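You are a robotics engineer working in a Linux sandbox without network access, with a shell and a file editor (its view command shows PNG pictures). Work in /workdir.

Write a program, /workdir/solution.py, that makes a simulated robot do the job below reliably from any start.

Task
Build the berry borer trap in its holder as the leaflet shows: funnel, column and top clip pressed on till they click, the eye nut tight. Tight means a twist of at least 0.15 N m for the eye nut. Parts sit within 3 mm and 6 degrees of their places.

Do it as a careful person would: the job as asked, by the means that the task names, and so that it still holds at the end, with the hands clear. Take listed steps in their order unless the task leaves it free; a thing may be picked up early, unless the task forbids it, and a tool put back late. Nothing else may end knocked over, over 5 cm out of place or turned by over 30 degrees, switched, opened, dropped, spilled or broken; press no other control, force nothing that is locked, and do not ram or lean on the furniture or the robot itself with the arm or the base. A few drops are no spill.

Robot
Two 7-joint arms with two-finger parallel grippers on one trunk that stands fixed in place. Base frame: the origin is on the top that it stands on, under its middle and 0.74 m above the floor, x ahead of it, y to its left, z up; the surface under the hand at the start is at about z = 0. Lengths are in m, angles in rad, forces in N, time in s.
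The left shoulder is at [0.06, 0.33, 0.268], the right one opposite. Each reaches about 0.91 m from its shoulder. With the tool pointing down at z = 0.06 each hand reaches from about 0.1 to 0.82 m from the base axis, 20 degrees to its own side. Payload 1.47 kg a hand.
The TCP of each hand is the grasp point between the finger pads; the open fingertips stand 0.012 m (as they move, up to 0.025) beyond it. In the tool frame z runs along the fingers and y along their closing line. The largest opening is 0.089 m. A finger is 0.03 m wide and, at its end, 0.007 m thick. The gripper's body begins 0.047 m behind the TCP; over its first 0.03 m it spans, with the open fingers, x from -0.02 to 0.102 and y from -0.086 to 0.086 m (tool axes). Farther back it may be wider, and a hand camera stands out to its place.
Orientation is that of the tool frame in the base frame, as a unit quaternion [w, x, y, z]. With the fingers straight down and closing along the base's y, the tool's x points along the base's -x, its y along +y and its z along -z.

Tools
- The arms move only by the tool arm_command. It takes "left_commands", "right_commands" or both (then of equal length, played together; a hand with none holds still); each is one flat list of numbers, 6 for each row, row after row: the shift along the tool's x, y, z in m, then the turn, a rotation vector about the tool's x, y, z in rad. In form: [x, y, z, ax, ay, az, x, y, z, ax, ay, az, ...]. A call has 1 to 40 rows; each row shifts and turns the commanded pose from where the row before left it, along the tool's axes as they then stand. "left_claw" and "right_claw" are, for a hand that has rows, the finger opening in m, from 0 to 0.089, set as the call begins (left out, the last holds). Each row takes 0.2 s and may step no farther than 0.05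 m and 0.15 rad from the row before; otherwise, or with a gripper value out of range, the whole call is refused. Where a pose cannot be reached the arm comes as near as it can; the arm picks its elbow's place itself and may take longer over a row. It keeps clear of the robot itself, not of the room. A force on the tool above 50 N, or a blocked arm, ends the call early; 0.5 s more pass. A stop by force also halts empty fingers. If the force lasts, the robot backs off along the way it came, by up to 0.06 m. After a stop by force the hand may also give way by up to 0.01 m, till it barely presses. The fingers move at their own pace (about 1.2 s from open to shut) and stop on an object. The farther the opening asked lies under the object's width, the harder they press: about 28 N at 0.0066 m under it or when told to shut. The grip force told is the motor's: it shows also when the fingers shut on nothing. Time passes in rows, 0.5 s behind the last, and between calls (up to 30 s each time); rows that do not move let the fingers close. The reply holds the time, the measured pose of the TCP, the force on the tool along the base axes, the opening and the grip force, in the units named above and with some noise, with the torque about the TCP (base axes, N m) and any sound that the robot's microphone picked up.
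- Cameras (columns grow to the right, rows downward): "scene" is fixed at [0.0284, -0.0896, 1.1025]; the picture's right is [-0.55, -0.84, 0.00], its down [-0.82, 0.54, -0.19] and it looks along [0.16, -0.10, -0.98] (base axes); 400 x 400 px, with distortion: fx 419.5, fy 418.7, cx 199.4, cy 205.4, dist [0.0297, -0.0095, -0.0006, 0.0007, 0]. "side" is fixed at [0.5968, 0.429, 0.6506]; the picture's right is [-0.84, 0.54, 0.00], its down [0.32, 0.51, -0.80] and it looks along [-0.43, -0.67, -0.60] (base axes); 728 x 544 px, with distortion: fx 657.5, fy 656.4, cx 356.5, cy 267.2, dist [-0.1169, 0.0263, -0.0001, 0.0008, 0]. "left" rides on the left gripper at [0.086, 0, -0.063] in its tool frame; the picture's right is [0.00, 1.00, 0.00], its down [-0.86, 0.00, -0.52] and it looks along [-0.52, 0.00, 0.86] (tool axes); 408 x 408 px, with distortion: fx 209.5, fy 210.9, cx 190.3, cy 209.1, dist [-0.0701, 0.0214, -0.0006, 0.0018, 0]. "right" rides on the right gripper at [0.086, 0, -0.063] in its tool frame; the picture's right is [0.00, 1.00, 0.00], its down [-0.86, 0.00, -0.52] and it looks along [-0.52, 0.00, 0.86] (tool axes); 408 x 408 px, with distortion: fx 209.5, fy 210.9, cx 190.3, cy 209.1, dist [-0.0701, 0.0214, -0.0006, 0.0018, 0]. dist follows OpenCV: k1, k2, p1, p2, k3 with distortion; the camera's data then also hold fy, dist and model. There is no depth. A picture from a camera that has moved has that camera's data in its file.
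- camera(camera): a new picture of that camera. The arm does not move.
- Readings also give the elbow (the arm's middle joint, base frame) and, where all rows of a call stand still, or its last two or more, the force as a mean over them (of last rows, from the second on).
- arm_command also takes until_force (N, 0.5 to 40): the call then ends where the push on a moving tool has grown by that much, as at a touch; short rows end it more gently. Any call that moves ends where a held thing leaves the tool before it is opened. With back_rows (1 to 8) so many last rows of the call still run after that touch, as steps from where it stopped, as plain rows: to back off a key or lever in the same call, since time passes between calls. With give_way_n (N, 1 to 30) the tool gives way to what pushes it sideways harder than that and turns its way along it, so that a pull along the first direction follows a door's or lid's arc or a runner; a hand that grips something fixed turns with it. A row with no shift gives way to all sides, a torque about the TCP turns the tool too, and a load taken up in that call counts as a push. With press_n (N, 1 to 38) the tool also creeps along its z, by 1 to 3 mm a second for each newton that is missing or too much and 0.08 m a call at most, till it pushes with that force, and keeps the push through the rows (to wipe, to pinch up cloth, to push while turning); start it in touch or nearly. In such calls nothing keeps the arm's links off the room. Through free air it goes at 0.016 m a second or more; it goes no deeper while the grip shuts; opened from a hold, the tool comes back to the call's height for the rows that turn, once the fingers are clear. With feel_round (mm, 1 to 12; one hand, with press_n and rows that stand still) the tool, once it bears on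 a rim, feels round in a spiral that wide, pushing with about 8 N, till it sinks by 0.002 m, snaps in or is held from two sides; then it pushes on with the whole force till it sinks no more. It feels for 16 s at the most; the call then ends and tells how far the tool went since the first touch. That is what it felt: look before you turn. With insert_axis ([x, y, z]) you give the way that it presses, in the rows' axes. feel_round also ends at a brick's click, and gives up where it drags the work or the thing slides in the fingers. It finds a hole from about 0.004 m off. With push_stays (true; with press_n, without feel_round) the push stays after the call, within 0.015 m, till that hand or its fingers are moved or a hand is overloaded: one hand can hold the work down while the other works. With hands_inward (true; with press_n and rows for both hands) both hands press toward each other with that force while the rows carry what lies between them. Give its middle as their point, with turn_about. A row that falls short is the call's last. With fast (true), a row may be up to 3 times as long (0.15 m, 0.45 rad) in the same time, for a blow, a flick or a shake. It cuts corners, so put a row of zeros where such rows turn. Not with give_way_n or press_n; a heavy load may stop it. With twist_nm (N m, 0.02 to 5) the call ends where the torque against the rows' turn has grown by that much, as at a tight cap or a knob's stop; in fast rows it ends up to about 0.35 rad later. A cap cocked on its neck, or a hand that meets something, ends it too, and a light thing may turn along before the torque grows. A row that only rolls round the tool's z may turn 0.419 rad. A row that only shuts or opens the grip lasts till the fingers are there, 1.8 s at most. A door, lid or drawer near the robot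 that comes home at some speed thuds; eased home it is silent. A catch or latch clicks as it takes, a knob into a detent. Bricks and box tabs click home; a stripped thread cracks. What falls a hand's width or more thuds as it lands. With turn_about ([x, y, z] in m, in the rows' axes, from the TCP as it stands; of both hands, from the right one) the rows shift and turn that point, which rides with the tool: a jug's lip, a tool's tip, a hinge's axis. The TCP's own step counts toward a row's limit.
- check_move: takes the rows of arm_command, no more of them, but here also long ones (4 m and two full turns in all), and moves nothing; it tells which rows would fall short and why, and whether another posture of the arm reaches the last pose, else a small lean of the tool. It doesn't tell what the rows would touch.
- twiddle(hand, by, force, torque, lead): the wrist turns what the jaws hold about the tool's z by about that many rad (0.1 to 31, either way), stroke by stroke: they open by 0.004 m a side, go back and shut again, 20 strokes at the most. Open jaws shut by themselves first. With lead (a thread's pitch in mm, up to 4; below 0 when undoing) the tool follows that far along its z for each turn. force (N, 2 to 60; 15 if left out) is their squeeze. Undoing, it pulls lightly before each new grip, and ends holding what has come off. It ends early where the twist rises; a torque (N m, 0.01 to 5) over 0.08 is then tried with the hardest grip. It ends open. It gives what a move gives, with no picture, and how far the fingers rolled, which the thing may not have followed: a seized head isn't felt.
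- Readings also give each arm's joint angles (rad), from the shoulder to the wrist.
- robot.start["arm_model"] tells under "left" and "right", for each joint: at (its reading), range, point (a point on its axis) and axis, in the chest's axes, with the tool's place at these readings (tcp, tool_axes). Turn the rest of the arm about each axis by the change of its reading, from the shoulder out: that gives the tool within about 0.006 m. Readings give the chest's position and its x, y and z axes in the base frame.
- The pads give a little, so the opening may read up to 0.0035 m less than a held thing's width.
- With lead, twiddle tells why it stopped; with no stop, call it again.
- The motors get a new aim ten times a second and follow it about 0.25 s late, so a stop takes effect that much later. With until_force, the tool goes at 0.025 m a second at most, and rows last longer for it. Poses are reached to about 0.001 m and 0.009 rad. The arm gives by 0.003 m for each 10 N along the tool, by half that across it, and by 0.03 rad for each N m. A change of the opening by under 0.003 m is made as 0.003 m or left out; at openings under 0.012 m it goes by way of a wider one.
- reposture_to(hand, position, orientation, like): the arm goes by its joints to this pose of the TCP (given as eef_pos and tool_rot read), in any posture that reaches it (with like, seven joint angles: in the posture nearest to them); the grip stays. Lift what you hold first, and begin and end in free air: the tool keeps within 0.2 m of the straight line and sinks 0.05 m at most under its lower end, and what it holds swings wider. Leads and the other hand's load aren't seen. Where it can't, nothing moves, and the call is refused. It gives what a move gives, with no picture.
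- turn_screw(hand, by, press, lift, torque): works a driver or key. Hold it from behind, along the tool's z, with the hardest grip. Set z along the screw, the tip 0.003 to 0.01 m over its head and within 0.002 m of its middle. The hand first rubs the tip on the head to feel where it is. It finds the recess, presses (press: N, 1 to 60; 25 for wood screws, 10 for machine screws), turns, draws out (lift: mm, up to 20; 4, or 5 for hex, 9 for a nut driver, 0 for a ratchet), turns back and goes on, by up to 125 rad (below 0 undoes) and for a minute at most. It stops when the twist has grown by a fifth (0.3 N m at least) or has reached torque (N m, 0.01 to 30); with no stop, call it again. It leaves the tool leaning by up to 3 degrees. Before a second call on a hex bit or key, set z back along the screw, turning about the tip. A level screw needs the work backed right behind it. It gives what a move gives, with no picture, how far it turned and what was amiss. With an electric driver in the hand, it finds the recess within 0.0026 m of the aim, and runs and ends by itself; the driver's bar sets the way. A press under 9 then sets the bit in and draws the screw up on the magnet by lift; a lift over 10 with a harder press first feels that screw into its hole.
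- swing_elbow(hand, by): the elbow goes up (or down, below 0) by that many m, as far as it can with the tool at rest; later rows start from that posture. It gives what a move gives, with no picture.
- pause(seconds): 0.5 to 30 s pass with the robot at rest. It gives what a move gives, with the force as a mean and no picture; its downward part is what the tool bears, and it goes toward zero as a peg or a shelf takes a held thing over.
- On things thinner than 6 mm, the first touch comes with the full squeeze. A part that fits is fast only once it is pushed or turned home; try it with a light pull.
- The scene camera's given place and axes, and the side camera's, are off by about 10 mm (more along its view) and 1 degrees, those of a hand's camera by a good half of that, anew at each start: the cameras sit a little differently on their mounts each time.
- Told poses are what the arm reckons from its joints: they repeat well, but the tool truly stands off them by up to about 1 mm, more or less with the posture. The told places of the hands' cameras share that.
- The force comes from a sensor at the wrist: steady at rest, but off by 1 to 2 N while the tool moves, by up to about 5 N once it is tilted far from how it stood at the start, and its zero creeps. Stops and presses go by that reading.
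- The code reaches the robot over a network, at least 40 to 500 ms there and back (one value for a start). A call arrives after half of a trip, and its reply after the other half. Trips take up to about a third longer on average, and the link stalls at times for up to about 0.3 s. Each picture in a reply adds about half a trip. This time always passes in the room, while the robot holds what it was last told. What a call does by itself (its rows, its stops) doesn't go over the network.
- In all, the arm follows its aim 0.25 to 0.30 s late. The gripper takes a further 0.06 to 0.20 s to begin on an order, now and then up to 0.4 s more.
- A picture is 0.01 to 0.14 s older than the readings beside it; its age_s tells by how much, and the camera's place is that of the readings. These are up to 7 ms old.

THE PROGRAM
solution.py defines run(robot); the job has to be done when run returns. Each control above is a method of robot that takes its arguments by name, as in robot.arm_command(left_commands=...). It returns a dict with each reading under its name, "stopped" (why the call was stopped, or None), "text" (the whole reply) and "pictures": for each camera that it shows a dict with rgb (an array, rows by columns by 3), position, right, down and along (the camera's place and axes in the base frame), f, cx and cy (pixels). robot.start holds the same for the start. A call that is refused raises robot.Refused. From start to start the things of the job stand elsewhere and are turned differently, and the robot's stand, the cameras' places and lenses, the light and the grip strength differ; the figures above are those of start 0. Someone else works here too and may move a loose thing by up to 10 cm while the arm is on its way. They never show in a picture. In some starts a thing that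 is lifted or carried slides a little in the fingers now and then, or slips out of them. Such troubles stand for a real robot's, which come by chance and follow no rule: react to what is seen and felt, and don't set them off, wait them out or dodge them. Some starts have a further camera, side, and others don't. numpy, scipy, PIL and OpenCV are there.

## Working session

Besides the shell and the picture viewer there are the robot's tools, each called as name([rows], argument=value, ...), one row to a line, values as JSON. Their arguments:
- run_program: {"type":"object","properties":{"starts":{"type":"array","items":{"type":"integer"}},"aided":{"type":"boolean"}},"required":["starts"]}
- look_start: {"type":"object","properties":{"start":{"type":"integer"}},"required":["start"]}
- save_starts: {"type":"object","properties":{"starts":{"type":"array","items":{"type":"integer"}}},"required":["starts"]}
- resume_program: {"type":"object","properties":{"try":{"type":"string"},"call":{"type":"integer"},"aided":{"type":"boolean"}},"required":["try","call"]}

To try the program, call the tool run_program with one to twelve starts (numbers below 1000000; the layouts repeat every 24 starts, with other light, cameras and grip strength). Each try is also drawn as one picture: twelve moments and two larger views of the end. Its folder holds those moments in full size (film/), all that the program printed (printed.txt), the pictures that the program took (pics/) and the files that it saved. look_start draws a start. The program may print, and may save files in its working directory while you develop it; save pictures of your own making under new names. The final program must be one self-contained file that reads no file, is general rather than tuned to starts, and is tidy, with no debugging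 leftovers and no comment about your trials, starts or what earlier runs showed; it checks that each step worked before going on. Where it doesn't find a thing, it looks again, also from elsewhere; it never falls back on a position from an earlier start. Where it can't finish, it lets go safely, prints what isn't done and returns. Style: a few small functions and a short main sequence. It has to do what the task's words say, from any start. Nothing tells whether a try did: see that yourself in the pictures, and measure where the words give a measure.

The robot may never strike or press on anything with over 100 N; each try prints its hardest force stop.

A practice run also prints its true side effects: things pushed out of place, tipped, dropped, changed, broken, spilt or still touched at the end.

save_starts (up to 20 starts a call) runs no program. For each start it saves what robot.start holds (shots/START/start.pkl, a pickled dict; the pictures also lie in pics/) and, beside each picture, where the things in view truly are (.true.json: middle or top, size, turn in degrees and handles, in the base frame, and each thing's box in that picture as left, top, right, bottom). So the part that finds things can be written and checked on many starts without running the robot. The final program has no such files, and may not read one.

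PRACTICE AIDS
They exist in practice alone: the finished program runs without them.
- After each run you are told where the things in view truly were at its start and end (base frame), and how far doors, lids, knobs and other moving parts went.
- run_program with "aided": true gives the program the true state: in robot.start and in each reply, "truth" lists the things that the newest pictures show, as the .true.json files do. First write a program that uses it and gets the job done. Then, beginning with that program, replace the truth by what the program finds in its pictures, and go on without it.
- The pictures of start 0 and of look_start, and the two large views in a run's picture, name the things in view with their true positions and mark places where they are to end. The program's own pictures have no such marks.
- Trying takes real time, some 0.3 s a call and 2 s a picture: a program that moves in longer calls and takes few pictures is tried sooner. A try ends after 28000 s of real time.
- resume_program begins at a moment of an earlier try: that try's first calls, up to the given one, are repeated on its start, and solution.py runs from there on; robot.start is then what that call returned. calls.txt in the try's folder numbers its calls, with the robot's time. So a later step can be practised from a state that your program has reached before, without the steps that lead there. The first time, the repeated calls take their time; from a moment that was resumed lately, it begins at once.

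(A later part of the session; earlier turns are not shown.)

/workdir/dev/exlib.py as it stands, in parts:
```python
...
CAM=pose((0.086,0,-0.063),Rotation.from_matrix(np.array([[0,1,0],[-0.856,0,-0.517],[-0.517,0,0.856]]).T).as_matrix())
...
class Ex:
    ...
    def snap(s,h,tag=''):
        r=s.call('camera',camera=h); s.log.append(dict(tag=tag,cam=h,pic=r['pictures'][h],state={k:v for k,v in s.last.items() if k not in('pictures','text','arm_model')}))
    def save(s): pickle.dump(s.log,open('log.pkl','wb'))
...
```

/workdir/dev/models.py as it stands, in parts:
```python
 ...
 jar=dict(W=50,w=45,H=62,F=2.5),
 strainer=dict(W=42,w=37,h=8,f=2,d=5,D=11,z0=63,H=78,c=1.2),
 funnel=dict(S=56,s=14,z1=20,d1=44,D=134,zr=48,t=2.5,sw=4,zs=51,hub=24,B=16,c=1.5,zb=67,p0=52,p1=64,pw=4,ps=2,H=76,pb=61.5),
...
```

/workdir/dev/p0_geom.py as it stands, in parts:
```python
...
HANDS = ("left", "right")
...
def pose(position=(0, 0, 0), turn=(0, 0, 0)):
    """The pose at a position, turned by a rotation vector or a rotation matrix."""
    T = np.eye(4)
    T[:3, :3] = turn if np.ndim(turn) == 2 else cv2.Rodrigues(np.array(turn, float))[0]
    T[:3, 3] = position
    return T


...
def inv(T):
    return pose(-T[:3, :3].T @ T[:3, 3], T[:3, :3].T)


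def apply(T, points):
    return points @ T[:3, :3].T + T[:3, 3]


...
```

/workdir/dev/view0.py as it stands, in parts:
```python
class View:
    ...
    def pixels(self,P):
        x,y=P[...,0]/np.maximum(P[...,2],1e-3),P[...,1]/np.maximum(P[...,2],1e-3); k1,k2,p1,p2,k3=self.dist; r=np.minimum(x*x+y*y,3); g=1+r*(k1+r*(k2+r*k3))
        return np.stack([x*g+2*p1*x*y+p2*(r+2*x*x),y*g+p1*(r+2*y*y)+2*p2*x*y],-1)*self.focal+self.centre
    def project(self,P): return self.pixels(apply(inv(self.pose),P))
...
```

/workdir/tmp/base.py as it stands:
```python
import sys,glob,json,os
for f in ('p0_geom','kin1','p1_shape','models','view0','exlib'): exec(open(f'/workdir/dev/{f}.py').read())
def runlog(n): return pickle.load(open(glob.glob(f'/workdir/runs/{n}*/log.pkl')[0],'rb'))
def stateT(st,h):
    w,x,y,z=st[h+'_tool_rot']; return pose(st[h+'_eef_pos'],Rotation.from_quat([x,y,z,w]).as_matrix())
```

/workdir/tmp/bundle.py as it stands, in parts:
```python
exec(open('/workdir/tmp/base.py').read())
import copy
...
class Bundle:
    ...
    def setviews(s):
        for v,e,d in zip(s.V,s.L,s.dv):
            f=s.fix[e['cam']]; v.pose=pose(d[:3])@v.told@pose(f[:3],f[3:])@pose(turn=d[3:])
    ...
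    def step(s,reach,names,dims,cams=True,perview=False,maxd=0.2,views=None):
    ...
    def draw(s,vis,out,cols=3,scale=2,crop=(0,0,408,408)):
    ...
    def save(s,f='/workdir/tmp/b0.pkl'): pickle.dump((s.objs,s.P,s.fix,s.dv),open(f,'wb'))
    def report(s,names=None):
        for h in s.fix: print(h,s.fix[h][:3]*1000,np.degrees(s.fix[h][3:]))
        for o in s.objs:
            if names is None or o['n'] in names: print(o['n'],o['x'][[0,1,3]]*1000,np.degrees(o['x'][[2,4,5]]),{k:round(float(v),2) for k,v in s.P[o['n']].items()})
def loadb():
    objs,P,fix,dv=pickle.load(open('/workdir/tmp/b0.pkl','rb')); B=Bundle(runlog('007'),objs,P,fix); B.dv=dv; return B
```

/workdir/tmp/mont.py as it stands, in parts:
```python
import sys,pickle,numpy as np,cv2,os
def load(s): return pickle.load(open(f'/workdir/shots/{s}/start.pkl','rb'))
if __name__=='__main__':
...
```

View /workdir/tmp/a.png

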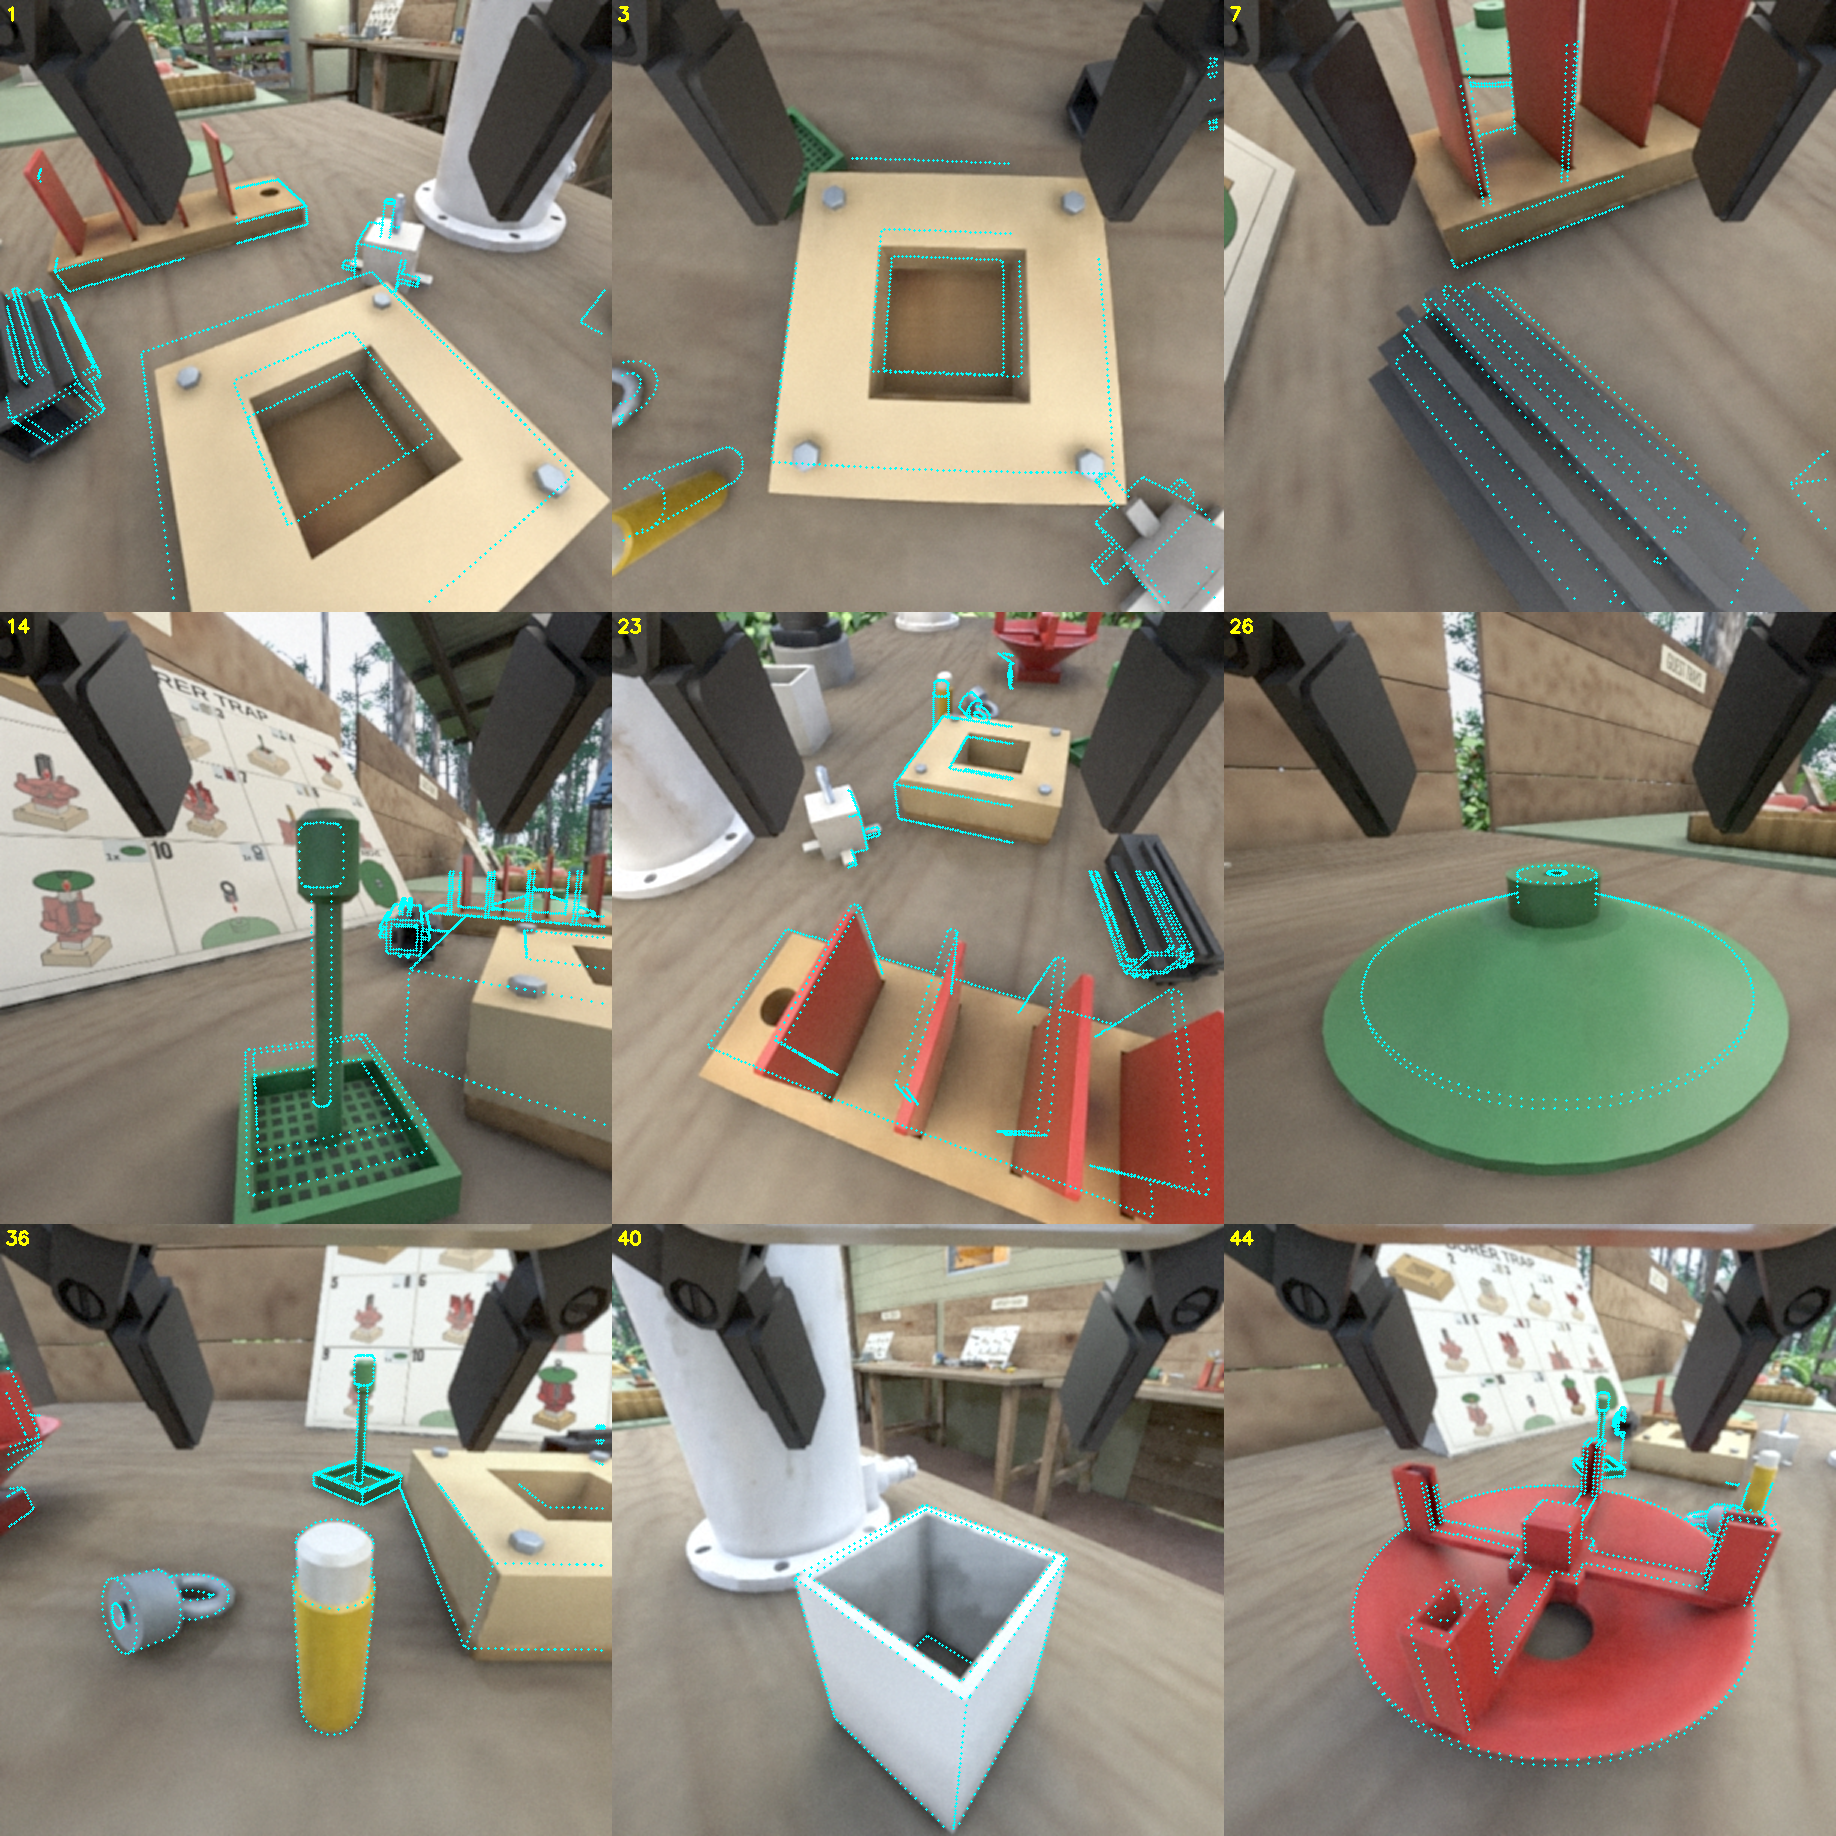

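```bash
cd /workdir; cat > tmp/t.py <<'E'
exec(open('/workdir/tmp/bundle.py').read())
B=loadb(); B.P=copy.deepcopy(P0); B.fix['right']=np.array([0,0,0.013,0,0,0]); B.objs[0]['x'][:3]=0.286,-0.214,-0.03; B.objs[7]['x'][:2]=0.27,-0.628
for r in (14,12,10,8,6,4,3,3):
    print(B.step(r,['holder','roof','jar','vial','funnel','strainer'],{'holder':['W','w','H'],'roof':['hub']} if r<13 else {}),end=' ')
D={n:[k for k in P0[n] if k not in('F','f')] for n in P0}
for n,ks in dict(jar='WH',strainer='WH',funnel='DH',column='Hr',vane='WtH',vial='DH',clip='LT',roof='DH',nut='D').items(): D[n]=[k for k in D[n] if k not in list(ks)]
for r in (8,6,5,4,4,3,3,2,2):
    print(B.step(r,list(P0),D),end=' ')
for r in (2,2,2): print(B.step(r,list(P0),D,perview=True),end=' ')
print(); B.report(); B.save(); dv=np.array(B.dv); print(dv.std(0)*1000)
B.draw([1,8,7,14,23,26,30,32,44],'/workdir/tmp/a.png',3,2,(50,20,350,320))
E
python3 tmp/t.py
```

```text
2.565955682289085 2.018974513152675 0.9437402425281839 0.7023170483637999 0.633728232673358 0.5669751834417817 0.523595428614313 0.5180202991706431 0.43703318628919785 0.37480010167000366 0.3617613537489911 0.3479386598869002 0.34779189894639273 0.3385157367399709 0.33726799883917385 0.31939892838777756 0.31894106269227956 0.16337692353798072 0.15641597296118198 0.1569516715307253 
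left [ 2.2094 -1.4279 -3.7433] [ 0.2277 -0.349  -0.1869]
right [ 0.9742  3.0682 15.4561] [-0.2833  0.6115  0.5944]
holder [ 280.283  -215.4505    0.    ] [-2.2056  0.      0.    ] {'W': 110.14, 'w': 51.68, 'H': 33.13, 'F': 6.0}
jar [  77.9736 -177.7577    0.    ] [-82.2979   0.       0.    ] {'W': 50.0, 'w': 44.68, 'H': 62.0, 'F': 2.5}
strainer [ 364.197  -137.2428    0.    ] [-136.3688    0.        0.    ] {'W': 42.0, 'w': 36.0, 'h': 9.13, 'f': 2.0, 'd': 5.76, 'D': 13.07, 'z0': 61.24, 'H': 78.0, 'c': 2.29}
funnel [296.4923  83.1905   0.    ] [99.3364  0.      0.    ] {'S': 57.06, 's': 14.38, 'z1': 23.47, 'd1': 42.95, 'D': 134.0, 'zr': 49.66, 't': -0.0, 'sw': 4.93, 'zs': 49.93, 'hub': 26.03, 'B': 17.1, 'c': 1.78, 'zb': 68.27, 'p0': 52.03, 'p1': 65.31, 'pw': 4.74, 'ps': 1.76, 'H': 76.0, 'pb': 62.37}
column [ 392.4434 -321.3345    0.    ] [104.0437   0.       0.    ] {'W': 24.0, 'w': 18.67, 'H': 85.0, 'r': 18.0, 'a': 1.87, 'b': 4.86, 'z0': 0.07, 'z1': 72.98}
vial [ 215.3016 -115.8019    0.    ] [0.3096 0.     0.    ] {'D': 16.0, 'd': 14.18, 'h': 41.8, 'H': 52.0, 'c': 1.68}
clip [ 188.7722 -303.8476    0.    ] [-142.7319    0.        0.    ] {'W': 30.96, 'H': 32.73, 'L': 28.0, 'tw': 4.01, 'th': 3.53, 'd': 5.88, 'T': 57.0}
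roof [ 270.2658 -628.0427    0.    ] [-2.412  0.     0.   ] {'D': 136.0, 't': 3.06, 'd': 37.99, 'z': 19.96, 'hub': 30.02, 'H': 31.0, 'hole': 7.37}
nut [247.5937 -64.7847  -0.3831] [54.2421 -0.0048  0.089 ] {'D': 22.0, 'h': 13.0, 'R': 11.01, 'r': 2.98, 'zc': 24.22, 'hole': 8.24}
rack [ 312.9293 -432.0338    0.    ] [-92.3056   0.       0.    ] {'x0': -114.57, 'x1': 74.56, 'W': 70.07, 'H': 19.78}
vane [ 261.5038 -429.9541    3.7764] [-92.4666   0.0185  -0.0101] {'W': 49.0, 't': 3.0, 'H': 72.0}
vane [ 297.6564 -431.3917    3.7363] [-92.3517   0.0729  -0.0545] {'W': 49.0, 't': 3.0, 'H': 72.0}
vane [ 333.6636 -432.8542    3.7034] [-92.4172  -0.0212  -0.09  ] {'W': 49.0, 't': 3.0, 'H': 72.0}
vane [ 369.7058 -434.2381    3.9242] [-92.379    0.1088   0.0095] {'W': 49.0, 't': 3.0, 'H': 72.0}
[0.5168 0.3036 0.3031 1.3986 1.1354 1.4643]
```

View /workdir/tmp/a.png

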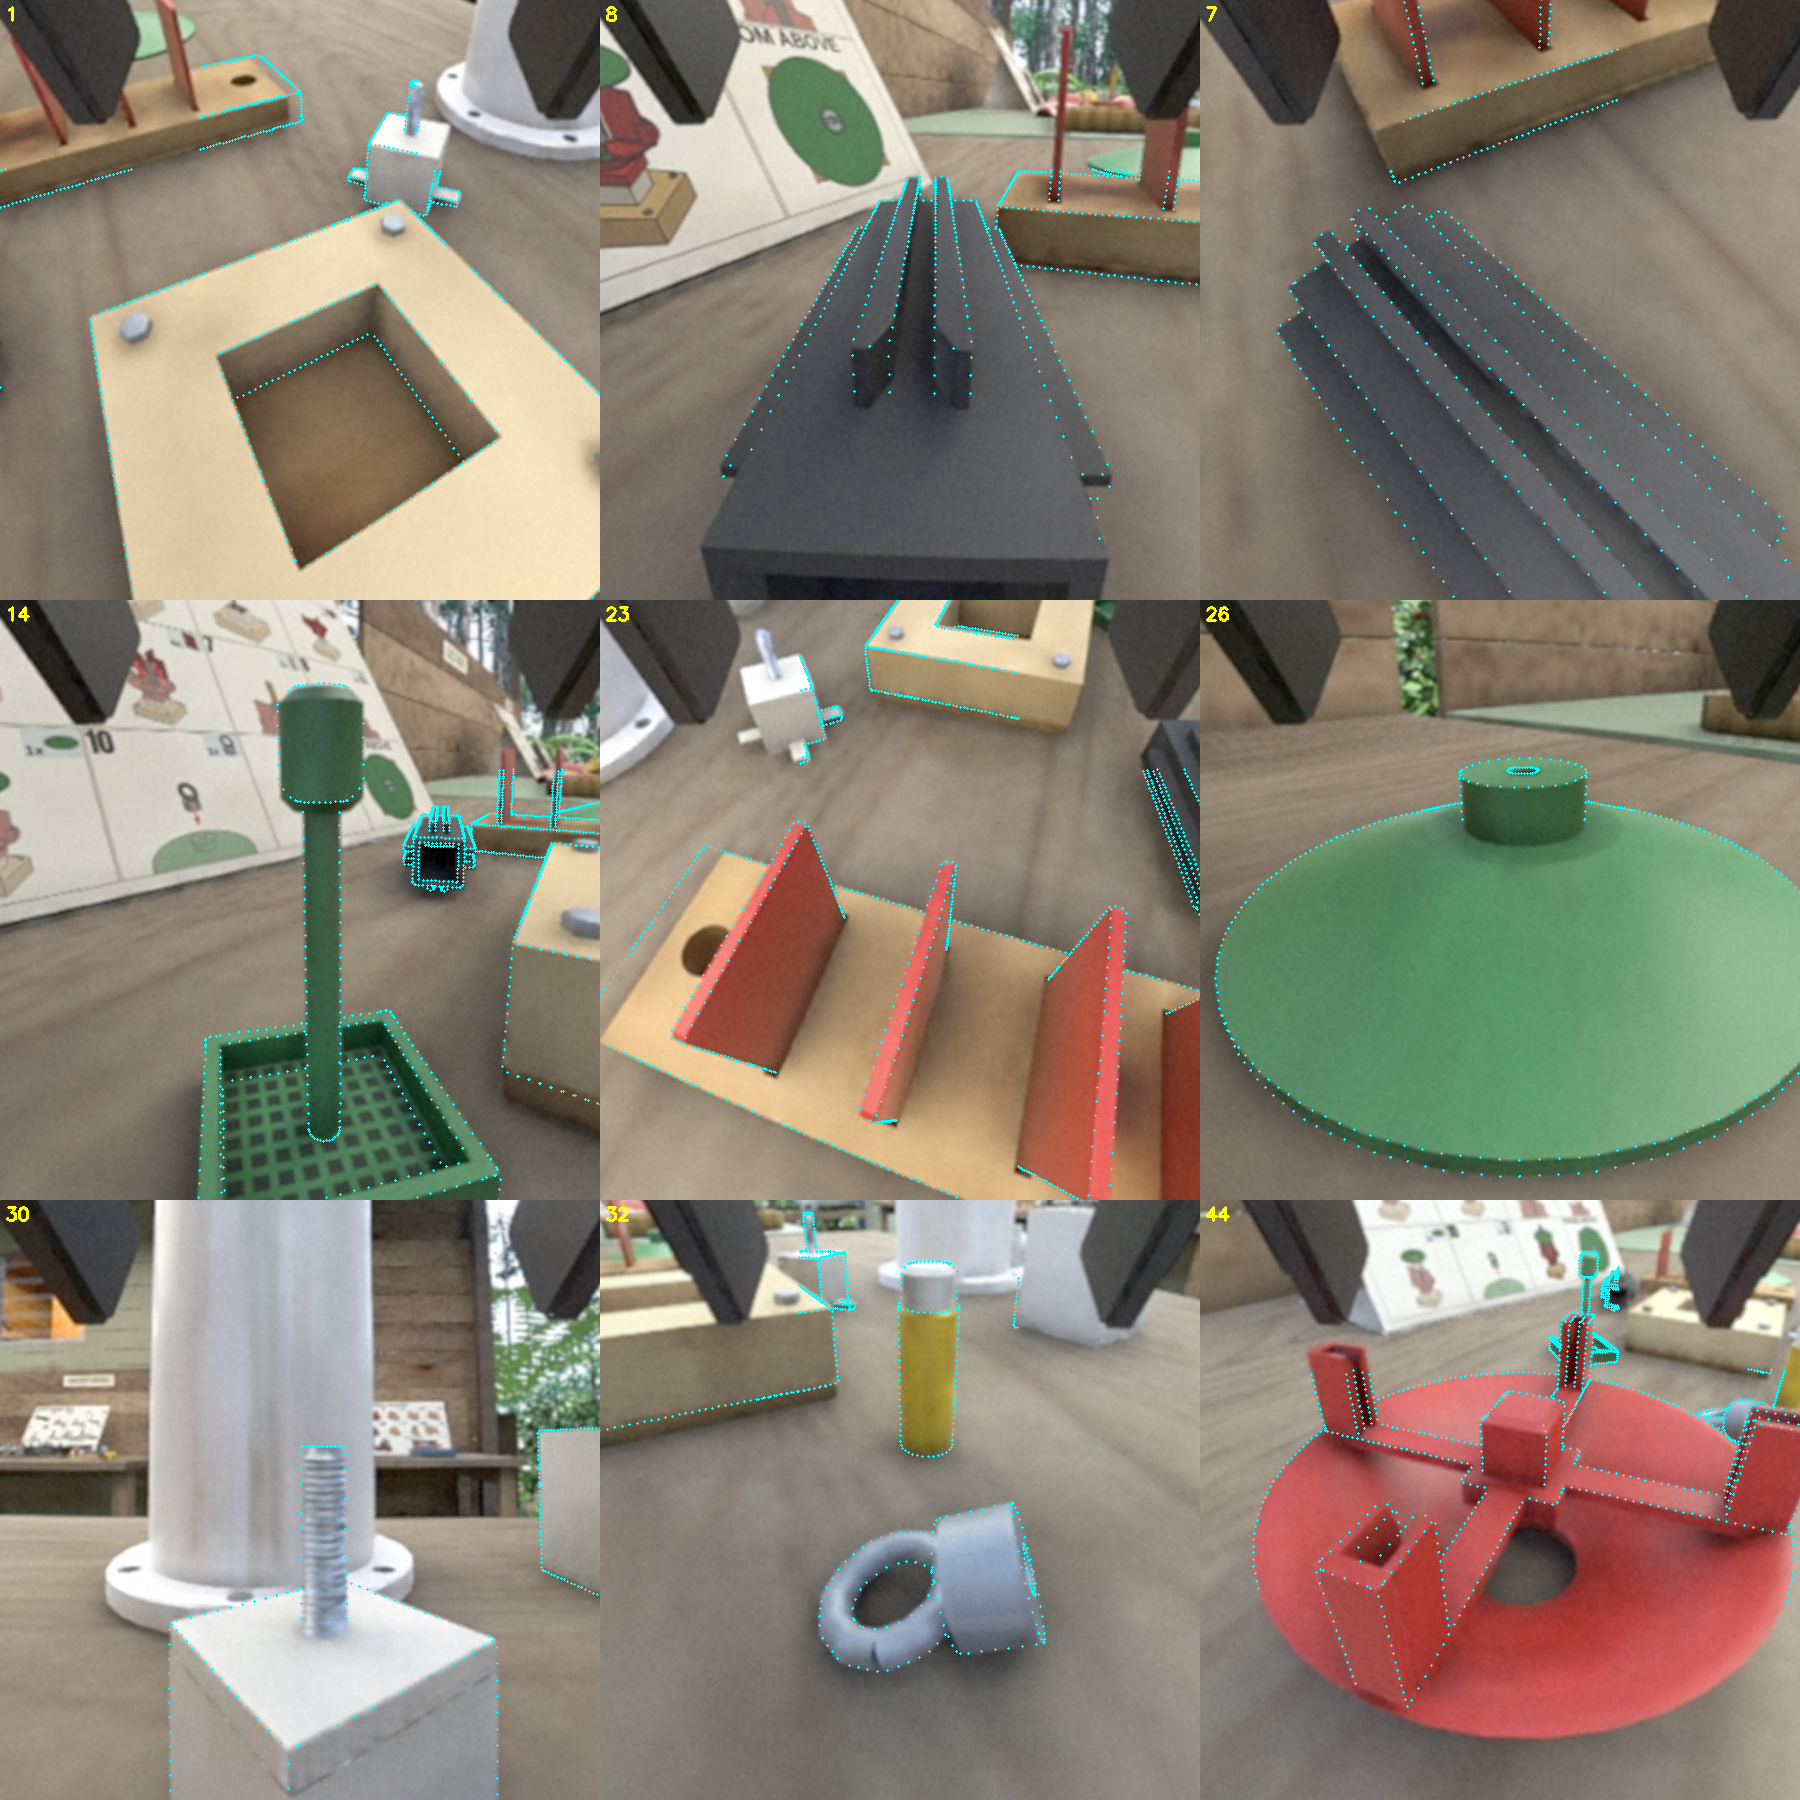

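```bash
cd /workdir; cat > tmp/t.py <<'E'
exec(open('/workdir/tmp/bundle.py').read())
B=loadb(); B.setviews()
for h in HANDS:
    I=[i for i,e in enumerate(B.L) if e['cam']==h]
    M=np.array([inv(stateT(B.L[i]['state'],h))@B.V[i].told for i in I]); m=pose(M[:,:3,3].mean(0),CAM[:3,:3])
    d=np.array([(stateT(B.L[i]['state'],h)@m)[:3,3]-B.V[i].told[:3,3] for i in I]); dv=np.array([B.dv[i][:3] for i in I])
    print(h,'corr',(d*dv).sum()/(d*d).sum(),d.std(0)*1000,dv.std(0)*1000,(dv-d).std(0)*1000)
    print(np.c_[np.array(I),dv*1000,d*1000][:14].round(2))
    print('true mount',(m@pose(B.fix[h][:3],B.fix[h][3:]))[:3,3]*1000)
# rectified layouts
ims=[]
for s in (0,1,8,12,19,21,45,22):
    if not os.path.exists(f'shots/{s}/start.pkl'): s=11
    st=pickle.load(open(f'shots/{s}/start.pkl','rb')); out=np.zeros((500,450,3),np.uint8)
    gx,gy=np.meshgrid(np.linspace(1.2,-0.3,500),np.linspace(0.6,-0.9,450),indexing='ij'); G=np.stack([gx,gy,0*gx],-1)
    for c in ('left','right','side','scene'):
        v=View(st['pictures'][c]); C=apply(inv(v.pose),G); uv=v.pixels(C).astype(np.float32); H,W=v.rgb.shape[:2]
        ok=(C[...,2]>0)&(uv>0).all(-1)&(uv[...,0]<W-1)&(uv[...,1]<H-1)&(np.linalg.norm(C[...,:2],axis=-1)<1.3*C[...,2])
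        out[ok]=cv2.remap(v.rgb[:,:,::-1],uv[...,0],uv[...,1],1)[ok]
    for x in np.arange(0,1.1,0.2):
        for y in np.arange(-0.8,0.5,0.2): cv2.circle(out,(int((0.6-y)*300),int((1.2-x)*333)),2,(0,255,255),-1)
    cv2.putText(out,str(s),(5,20),0,0.7,(0,255,255),2); ims.append(out)
cv2.imwrite('tmp/a.png',np.vstack([np.hstack(ims[:4]),np.hstack(ims[4:])]))
E
python3 tmp/t.py
```

```text
left corr 0.6100948731204441 [0.2077 0.2055 0.2426] [0.5396 0.3415 0.2598] [0.5359 0.3048 0.3322]
[[31.   -0.64  0.73 -0.25  0.01  0.03  0.32]
 [32.   -0.99  0.62 -0.22 -0.28  0.58  0.03]
 [33.   -1.08  0.07 -0.21 -0.09  0.03 -0.01]
 [34.   -0.98  0.69 -0.4  -0.29  0.17  0.3 ]
 [35.   -0.96  0.03 -0.04  0.25 -0.03  0.06]
 [36.   -0.78  0.29  0.2  -0.01  0.18  0.27]
 [37.   -1.2  -0.04 -0.25 -0.01  0.17 -0.22]
 [38.   -1.34  0.74 -0.35  0.1   0.5  -0.12]
 [39.   -0.06  0.03 -0.26 -0.09  0.33 -0.49]
 [40.    0.07 -0.27  0.03  0.14  0.23 -0.21]
 [41.   -0.01  0.24 -0.48  0.05  0.02  0.04]
 [42.   -0.19 -0.03  0.14  0.13  0.05  0.23]
 [43.    0.19 -0.12 -0.06  0.44 -0.29 -0.18]
 [44.    0.07 -0.36  0.56 -0.25  0.14  0.23]]
true mount [ 88.5191   2.1416 -65.9142]
right corr 0.28508561878468114 [0.2153 0.2391 0.2836] [0.2583 0.223  0.3244] [0.2934 0.3185 0.3811]
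[[ 0.    0.31 -0.11 -0.42 -0.01 -0.17  0.22]
 [ 1.   -0.03  0.1  -0.49 -0.23  0.27  0.19]
 [ 2.    0.12  0.18 -0.19  0.14  0.54  0.49]
 [ 3.    0.41  0.21 -0.56  0.87  0.15 -0.37]
 [ 4.    0.3  -0.07 -0.45  0.31 -0.09 -0.07]
 [ 5.   -0.06 -0.16 -0.33 -0.08  0.05  0.2 ]
 [ 6.    0.57 -0.11  0.13 -0.02  0.3  -0.2 ]
 [ 7.    0.35 -0.26  0.16 -0.1  -0.15  0.06]
 [ 8.    0.26 -0.4   0.01 -0.13 -0.13 -0.2 ]
 [ 9.    0.32 -0.49  0.04 -0.02  0.25  0.24]
 [10.    0.18  0.02  0.31 -0.28  0.08 -0.02]
 [11.    0.27 -0.45 -0.18 -0.04  0.18  0.08]
 [12.    1.12 -0.22 -0.77  0.07 -0.04 -0.64]
 [13.    0.44 -0.   -0.58  0.    0.23 -0.68]]
true mount [ 76.5163   0.7266 -50.791 ]
```

View /workdir/tmp/a.png

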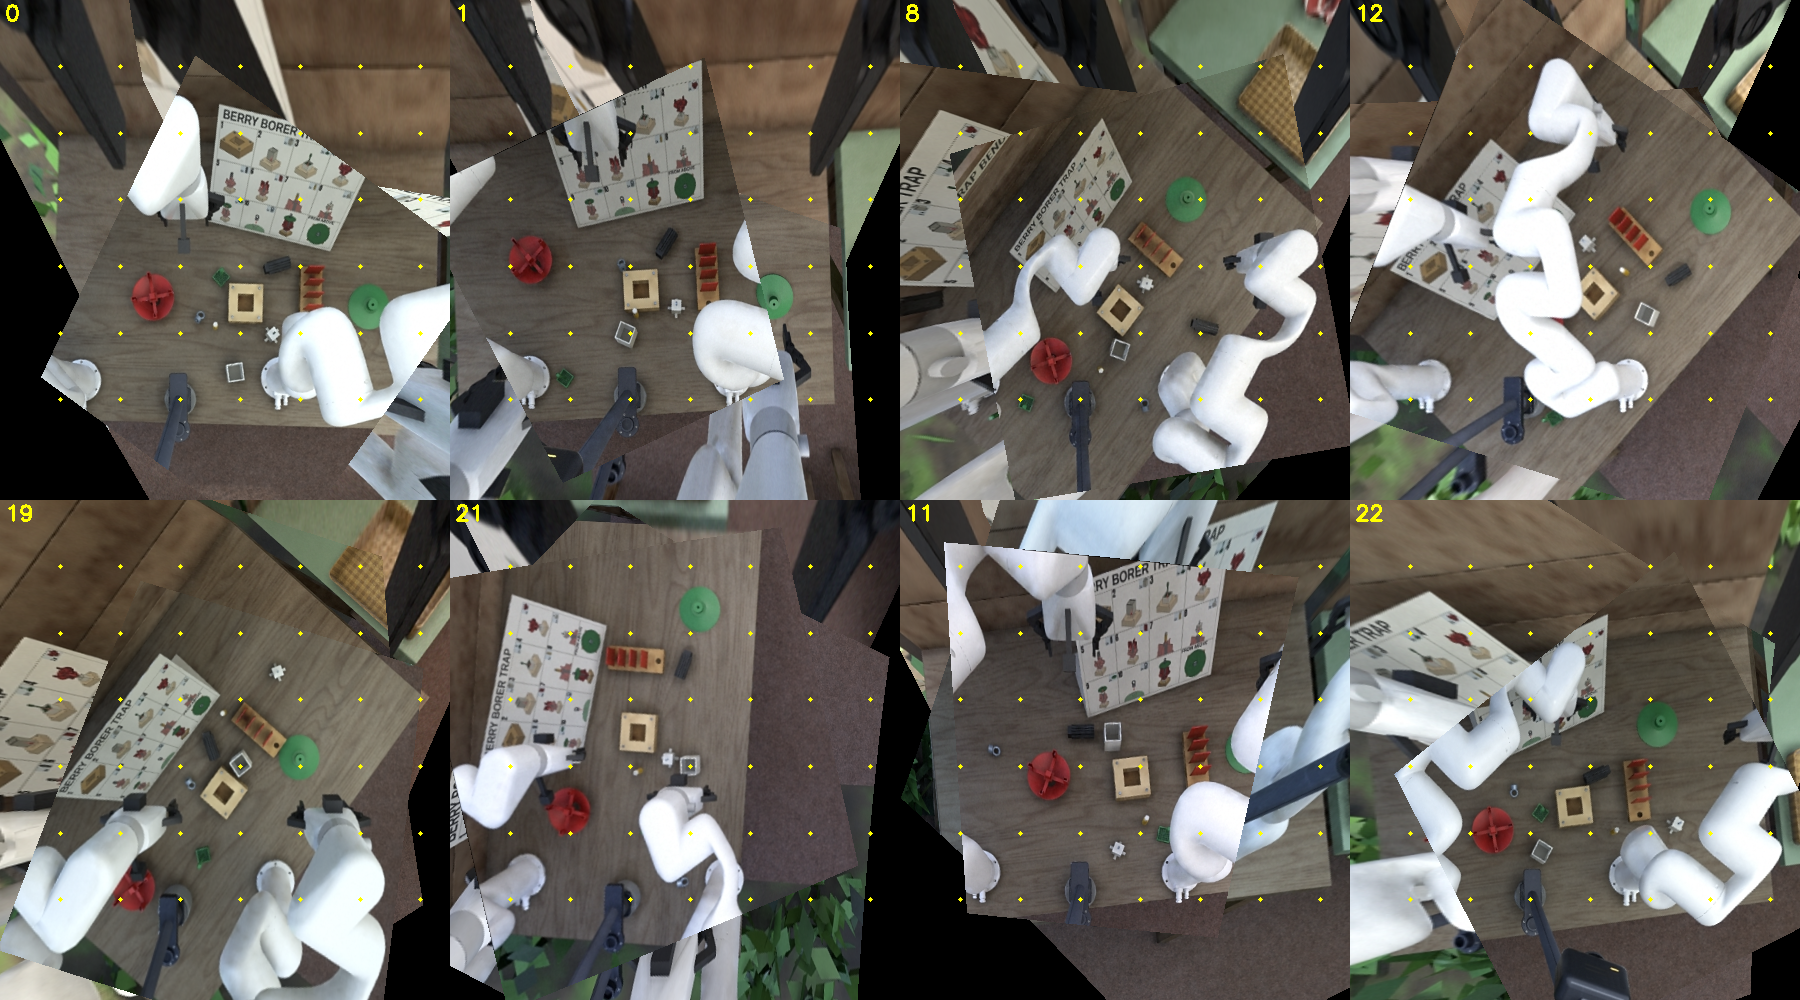

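save_starts(starts=[40,41,42,43,44,45,46,47,52,60,69,93])

```text
shots/40: start.pkl, pics/000_scene.true.json, pics/000_right.true.json, pics/000_left.true.json, pics/000_side.true.json
shots/41: start.pkl, pics/000_scene.true.json, pics/000_right.true.json, pics/000_left.true.json, pics/000_side.true.json
shots/42: start.pkl, pics/000_scene.true.json, pics/000_right.true.json, pics/000_left.true.json, pics/000_side.true.json
shots/43: start.pkl, pics/000_scene.true.json, pics/000_right.true.json, pics/000_left.true.json, pics/000_side.true.json
shots/44: start.pkl, pics/000_scene.true.json, pics/000_right.true.json, pics/000_left.true.json, pics/000_side.true.json
shots/45: start.pkl, pics/000_scene.true.json, pics/000_right.true.json, pics/000_left.true.json, pics/000_side.true.json
shots/46: start.pkl, pics/000_scene.true.json, pics/000_right.true.json, pics/000_left.true.json, pics/000_side.true.json
shots/47: start.pkl, pics/000_scene.true.json, pics/000_right.true.json, pics/000_left.true.json, pics/000_side.true.json
shots/52: start.pkl, pics/000_scene.true.json, pics/000_right.true.json, pics/000_left.true.json, pics/000_side.true.json
shots/60: start.pkl, pics/000_scene.true.json, pics/000_right.true.json, pics/000_left.true.json, pics/000_side.true.json
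shots/69: start.pkl, pics/000_scene.true.json, pics/000_right.true.json, pics/000_left.true.json, pics/000_side.true.json
shots/93: start.pkl, pics/000_scene.true.json, pics/000_right.true.json, pics/000_left.true.json, pics/000_side.true.json
```

```bash
cd /workdir
python3 - <<'E'
exec(open('/workdir/tmp/base.py').read())
ims=[]
for s in (12,60,21,45,69,93,43,32,19):
    st=pickle.load(open(f'shots/{s}/start.pkl','rb')); v=View(st['pictures']['side']); im=v.rgb[:,:,::-1].copy()
    T=[t for f in glob.glob(f'shots/{s}/pics/*.true.json') for t in json.load(open(f))['things']]
    l=[t for t in T if t['name']=='leaflet'][0]; a=np.radians([t for t in T if t['name']=='trap vane'][0]['yaw']); n=np.array([-np.sin(a),np.cos(a),0]); e=np.array([np.cos(a),np.sin(a),0]); c=np.array(l['centre'])*[1,1,0]
    print(s,'leaflet',round(c@n,3),'left base',round(np.array([0.06,0.33,0])@n,3))
    for k,d in enumerate((0.1,0.2,0.3)):
        for u in v.project(np.array([c+n*d+e*t for t in np.arange(-0.5,0.6,0.02)])): cv2.circle(im,tuple(int(x) for x in u),1,[(0,255,255),(0,255,0),(0,0,255)][k],-1)
    for u in v.project(np.array([c+n*0.2+e*t+Z*z for t in (-0.4,0.3) for z in np.arange(0,0.7,0.1)])): cv2.circle(im,tuple(int(x) for x in u),2,(255,255,0),-1)
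    cv2.putText(im,str(s),(5,20),0,0.7,(0,255,255),2); ims.append(cv2.resize(im,None,fx=0.8,fy=0.8))
cv2.imwrite('tmp/a.png',np.vstack([np.hstack(ims[i:i+3]) for i in (0,3,6)]))
E
```

```text
12 leaflet 0.362 left base 0.279
60 leaflet 0.359 left base 0.279
21 leaflet 0.243 left base 0.333
45 leaflet 0.243 left base 0.333
69 leaflet 0.243 left base 0.333
93 leaflet 0.243 left base 0.333
43 leaflet 0.379 left base 0.294
32 leaflet 0.373 left base 0.294
19 leaflet 0.379 left base 0.294
```

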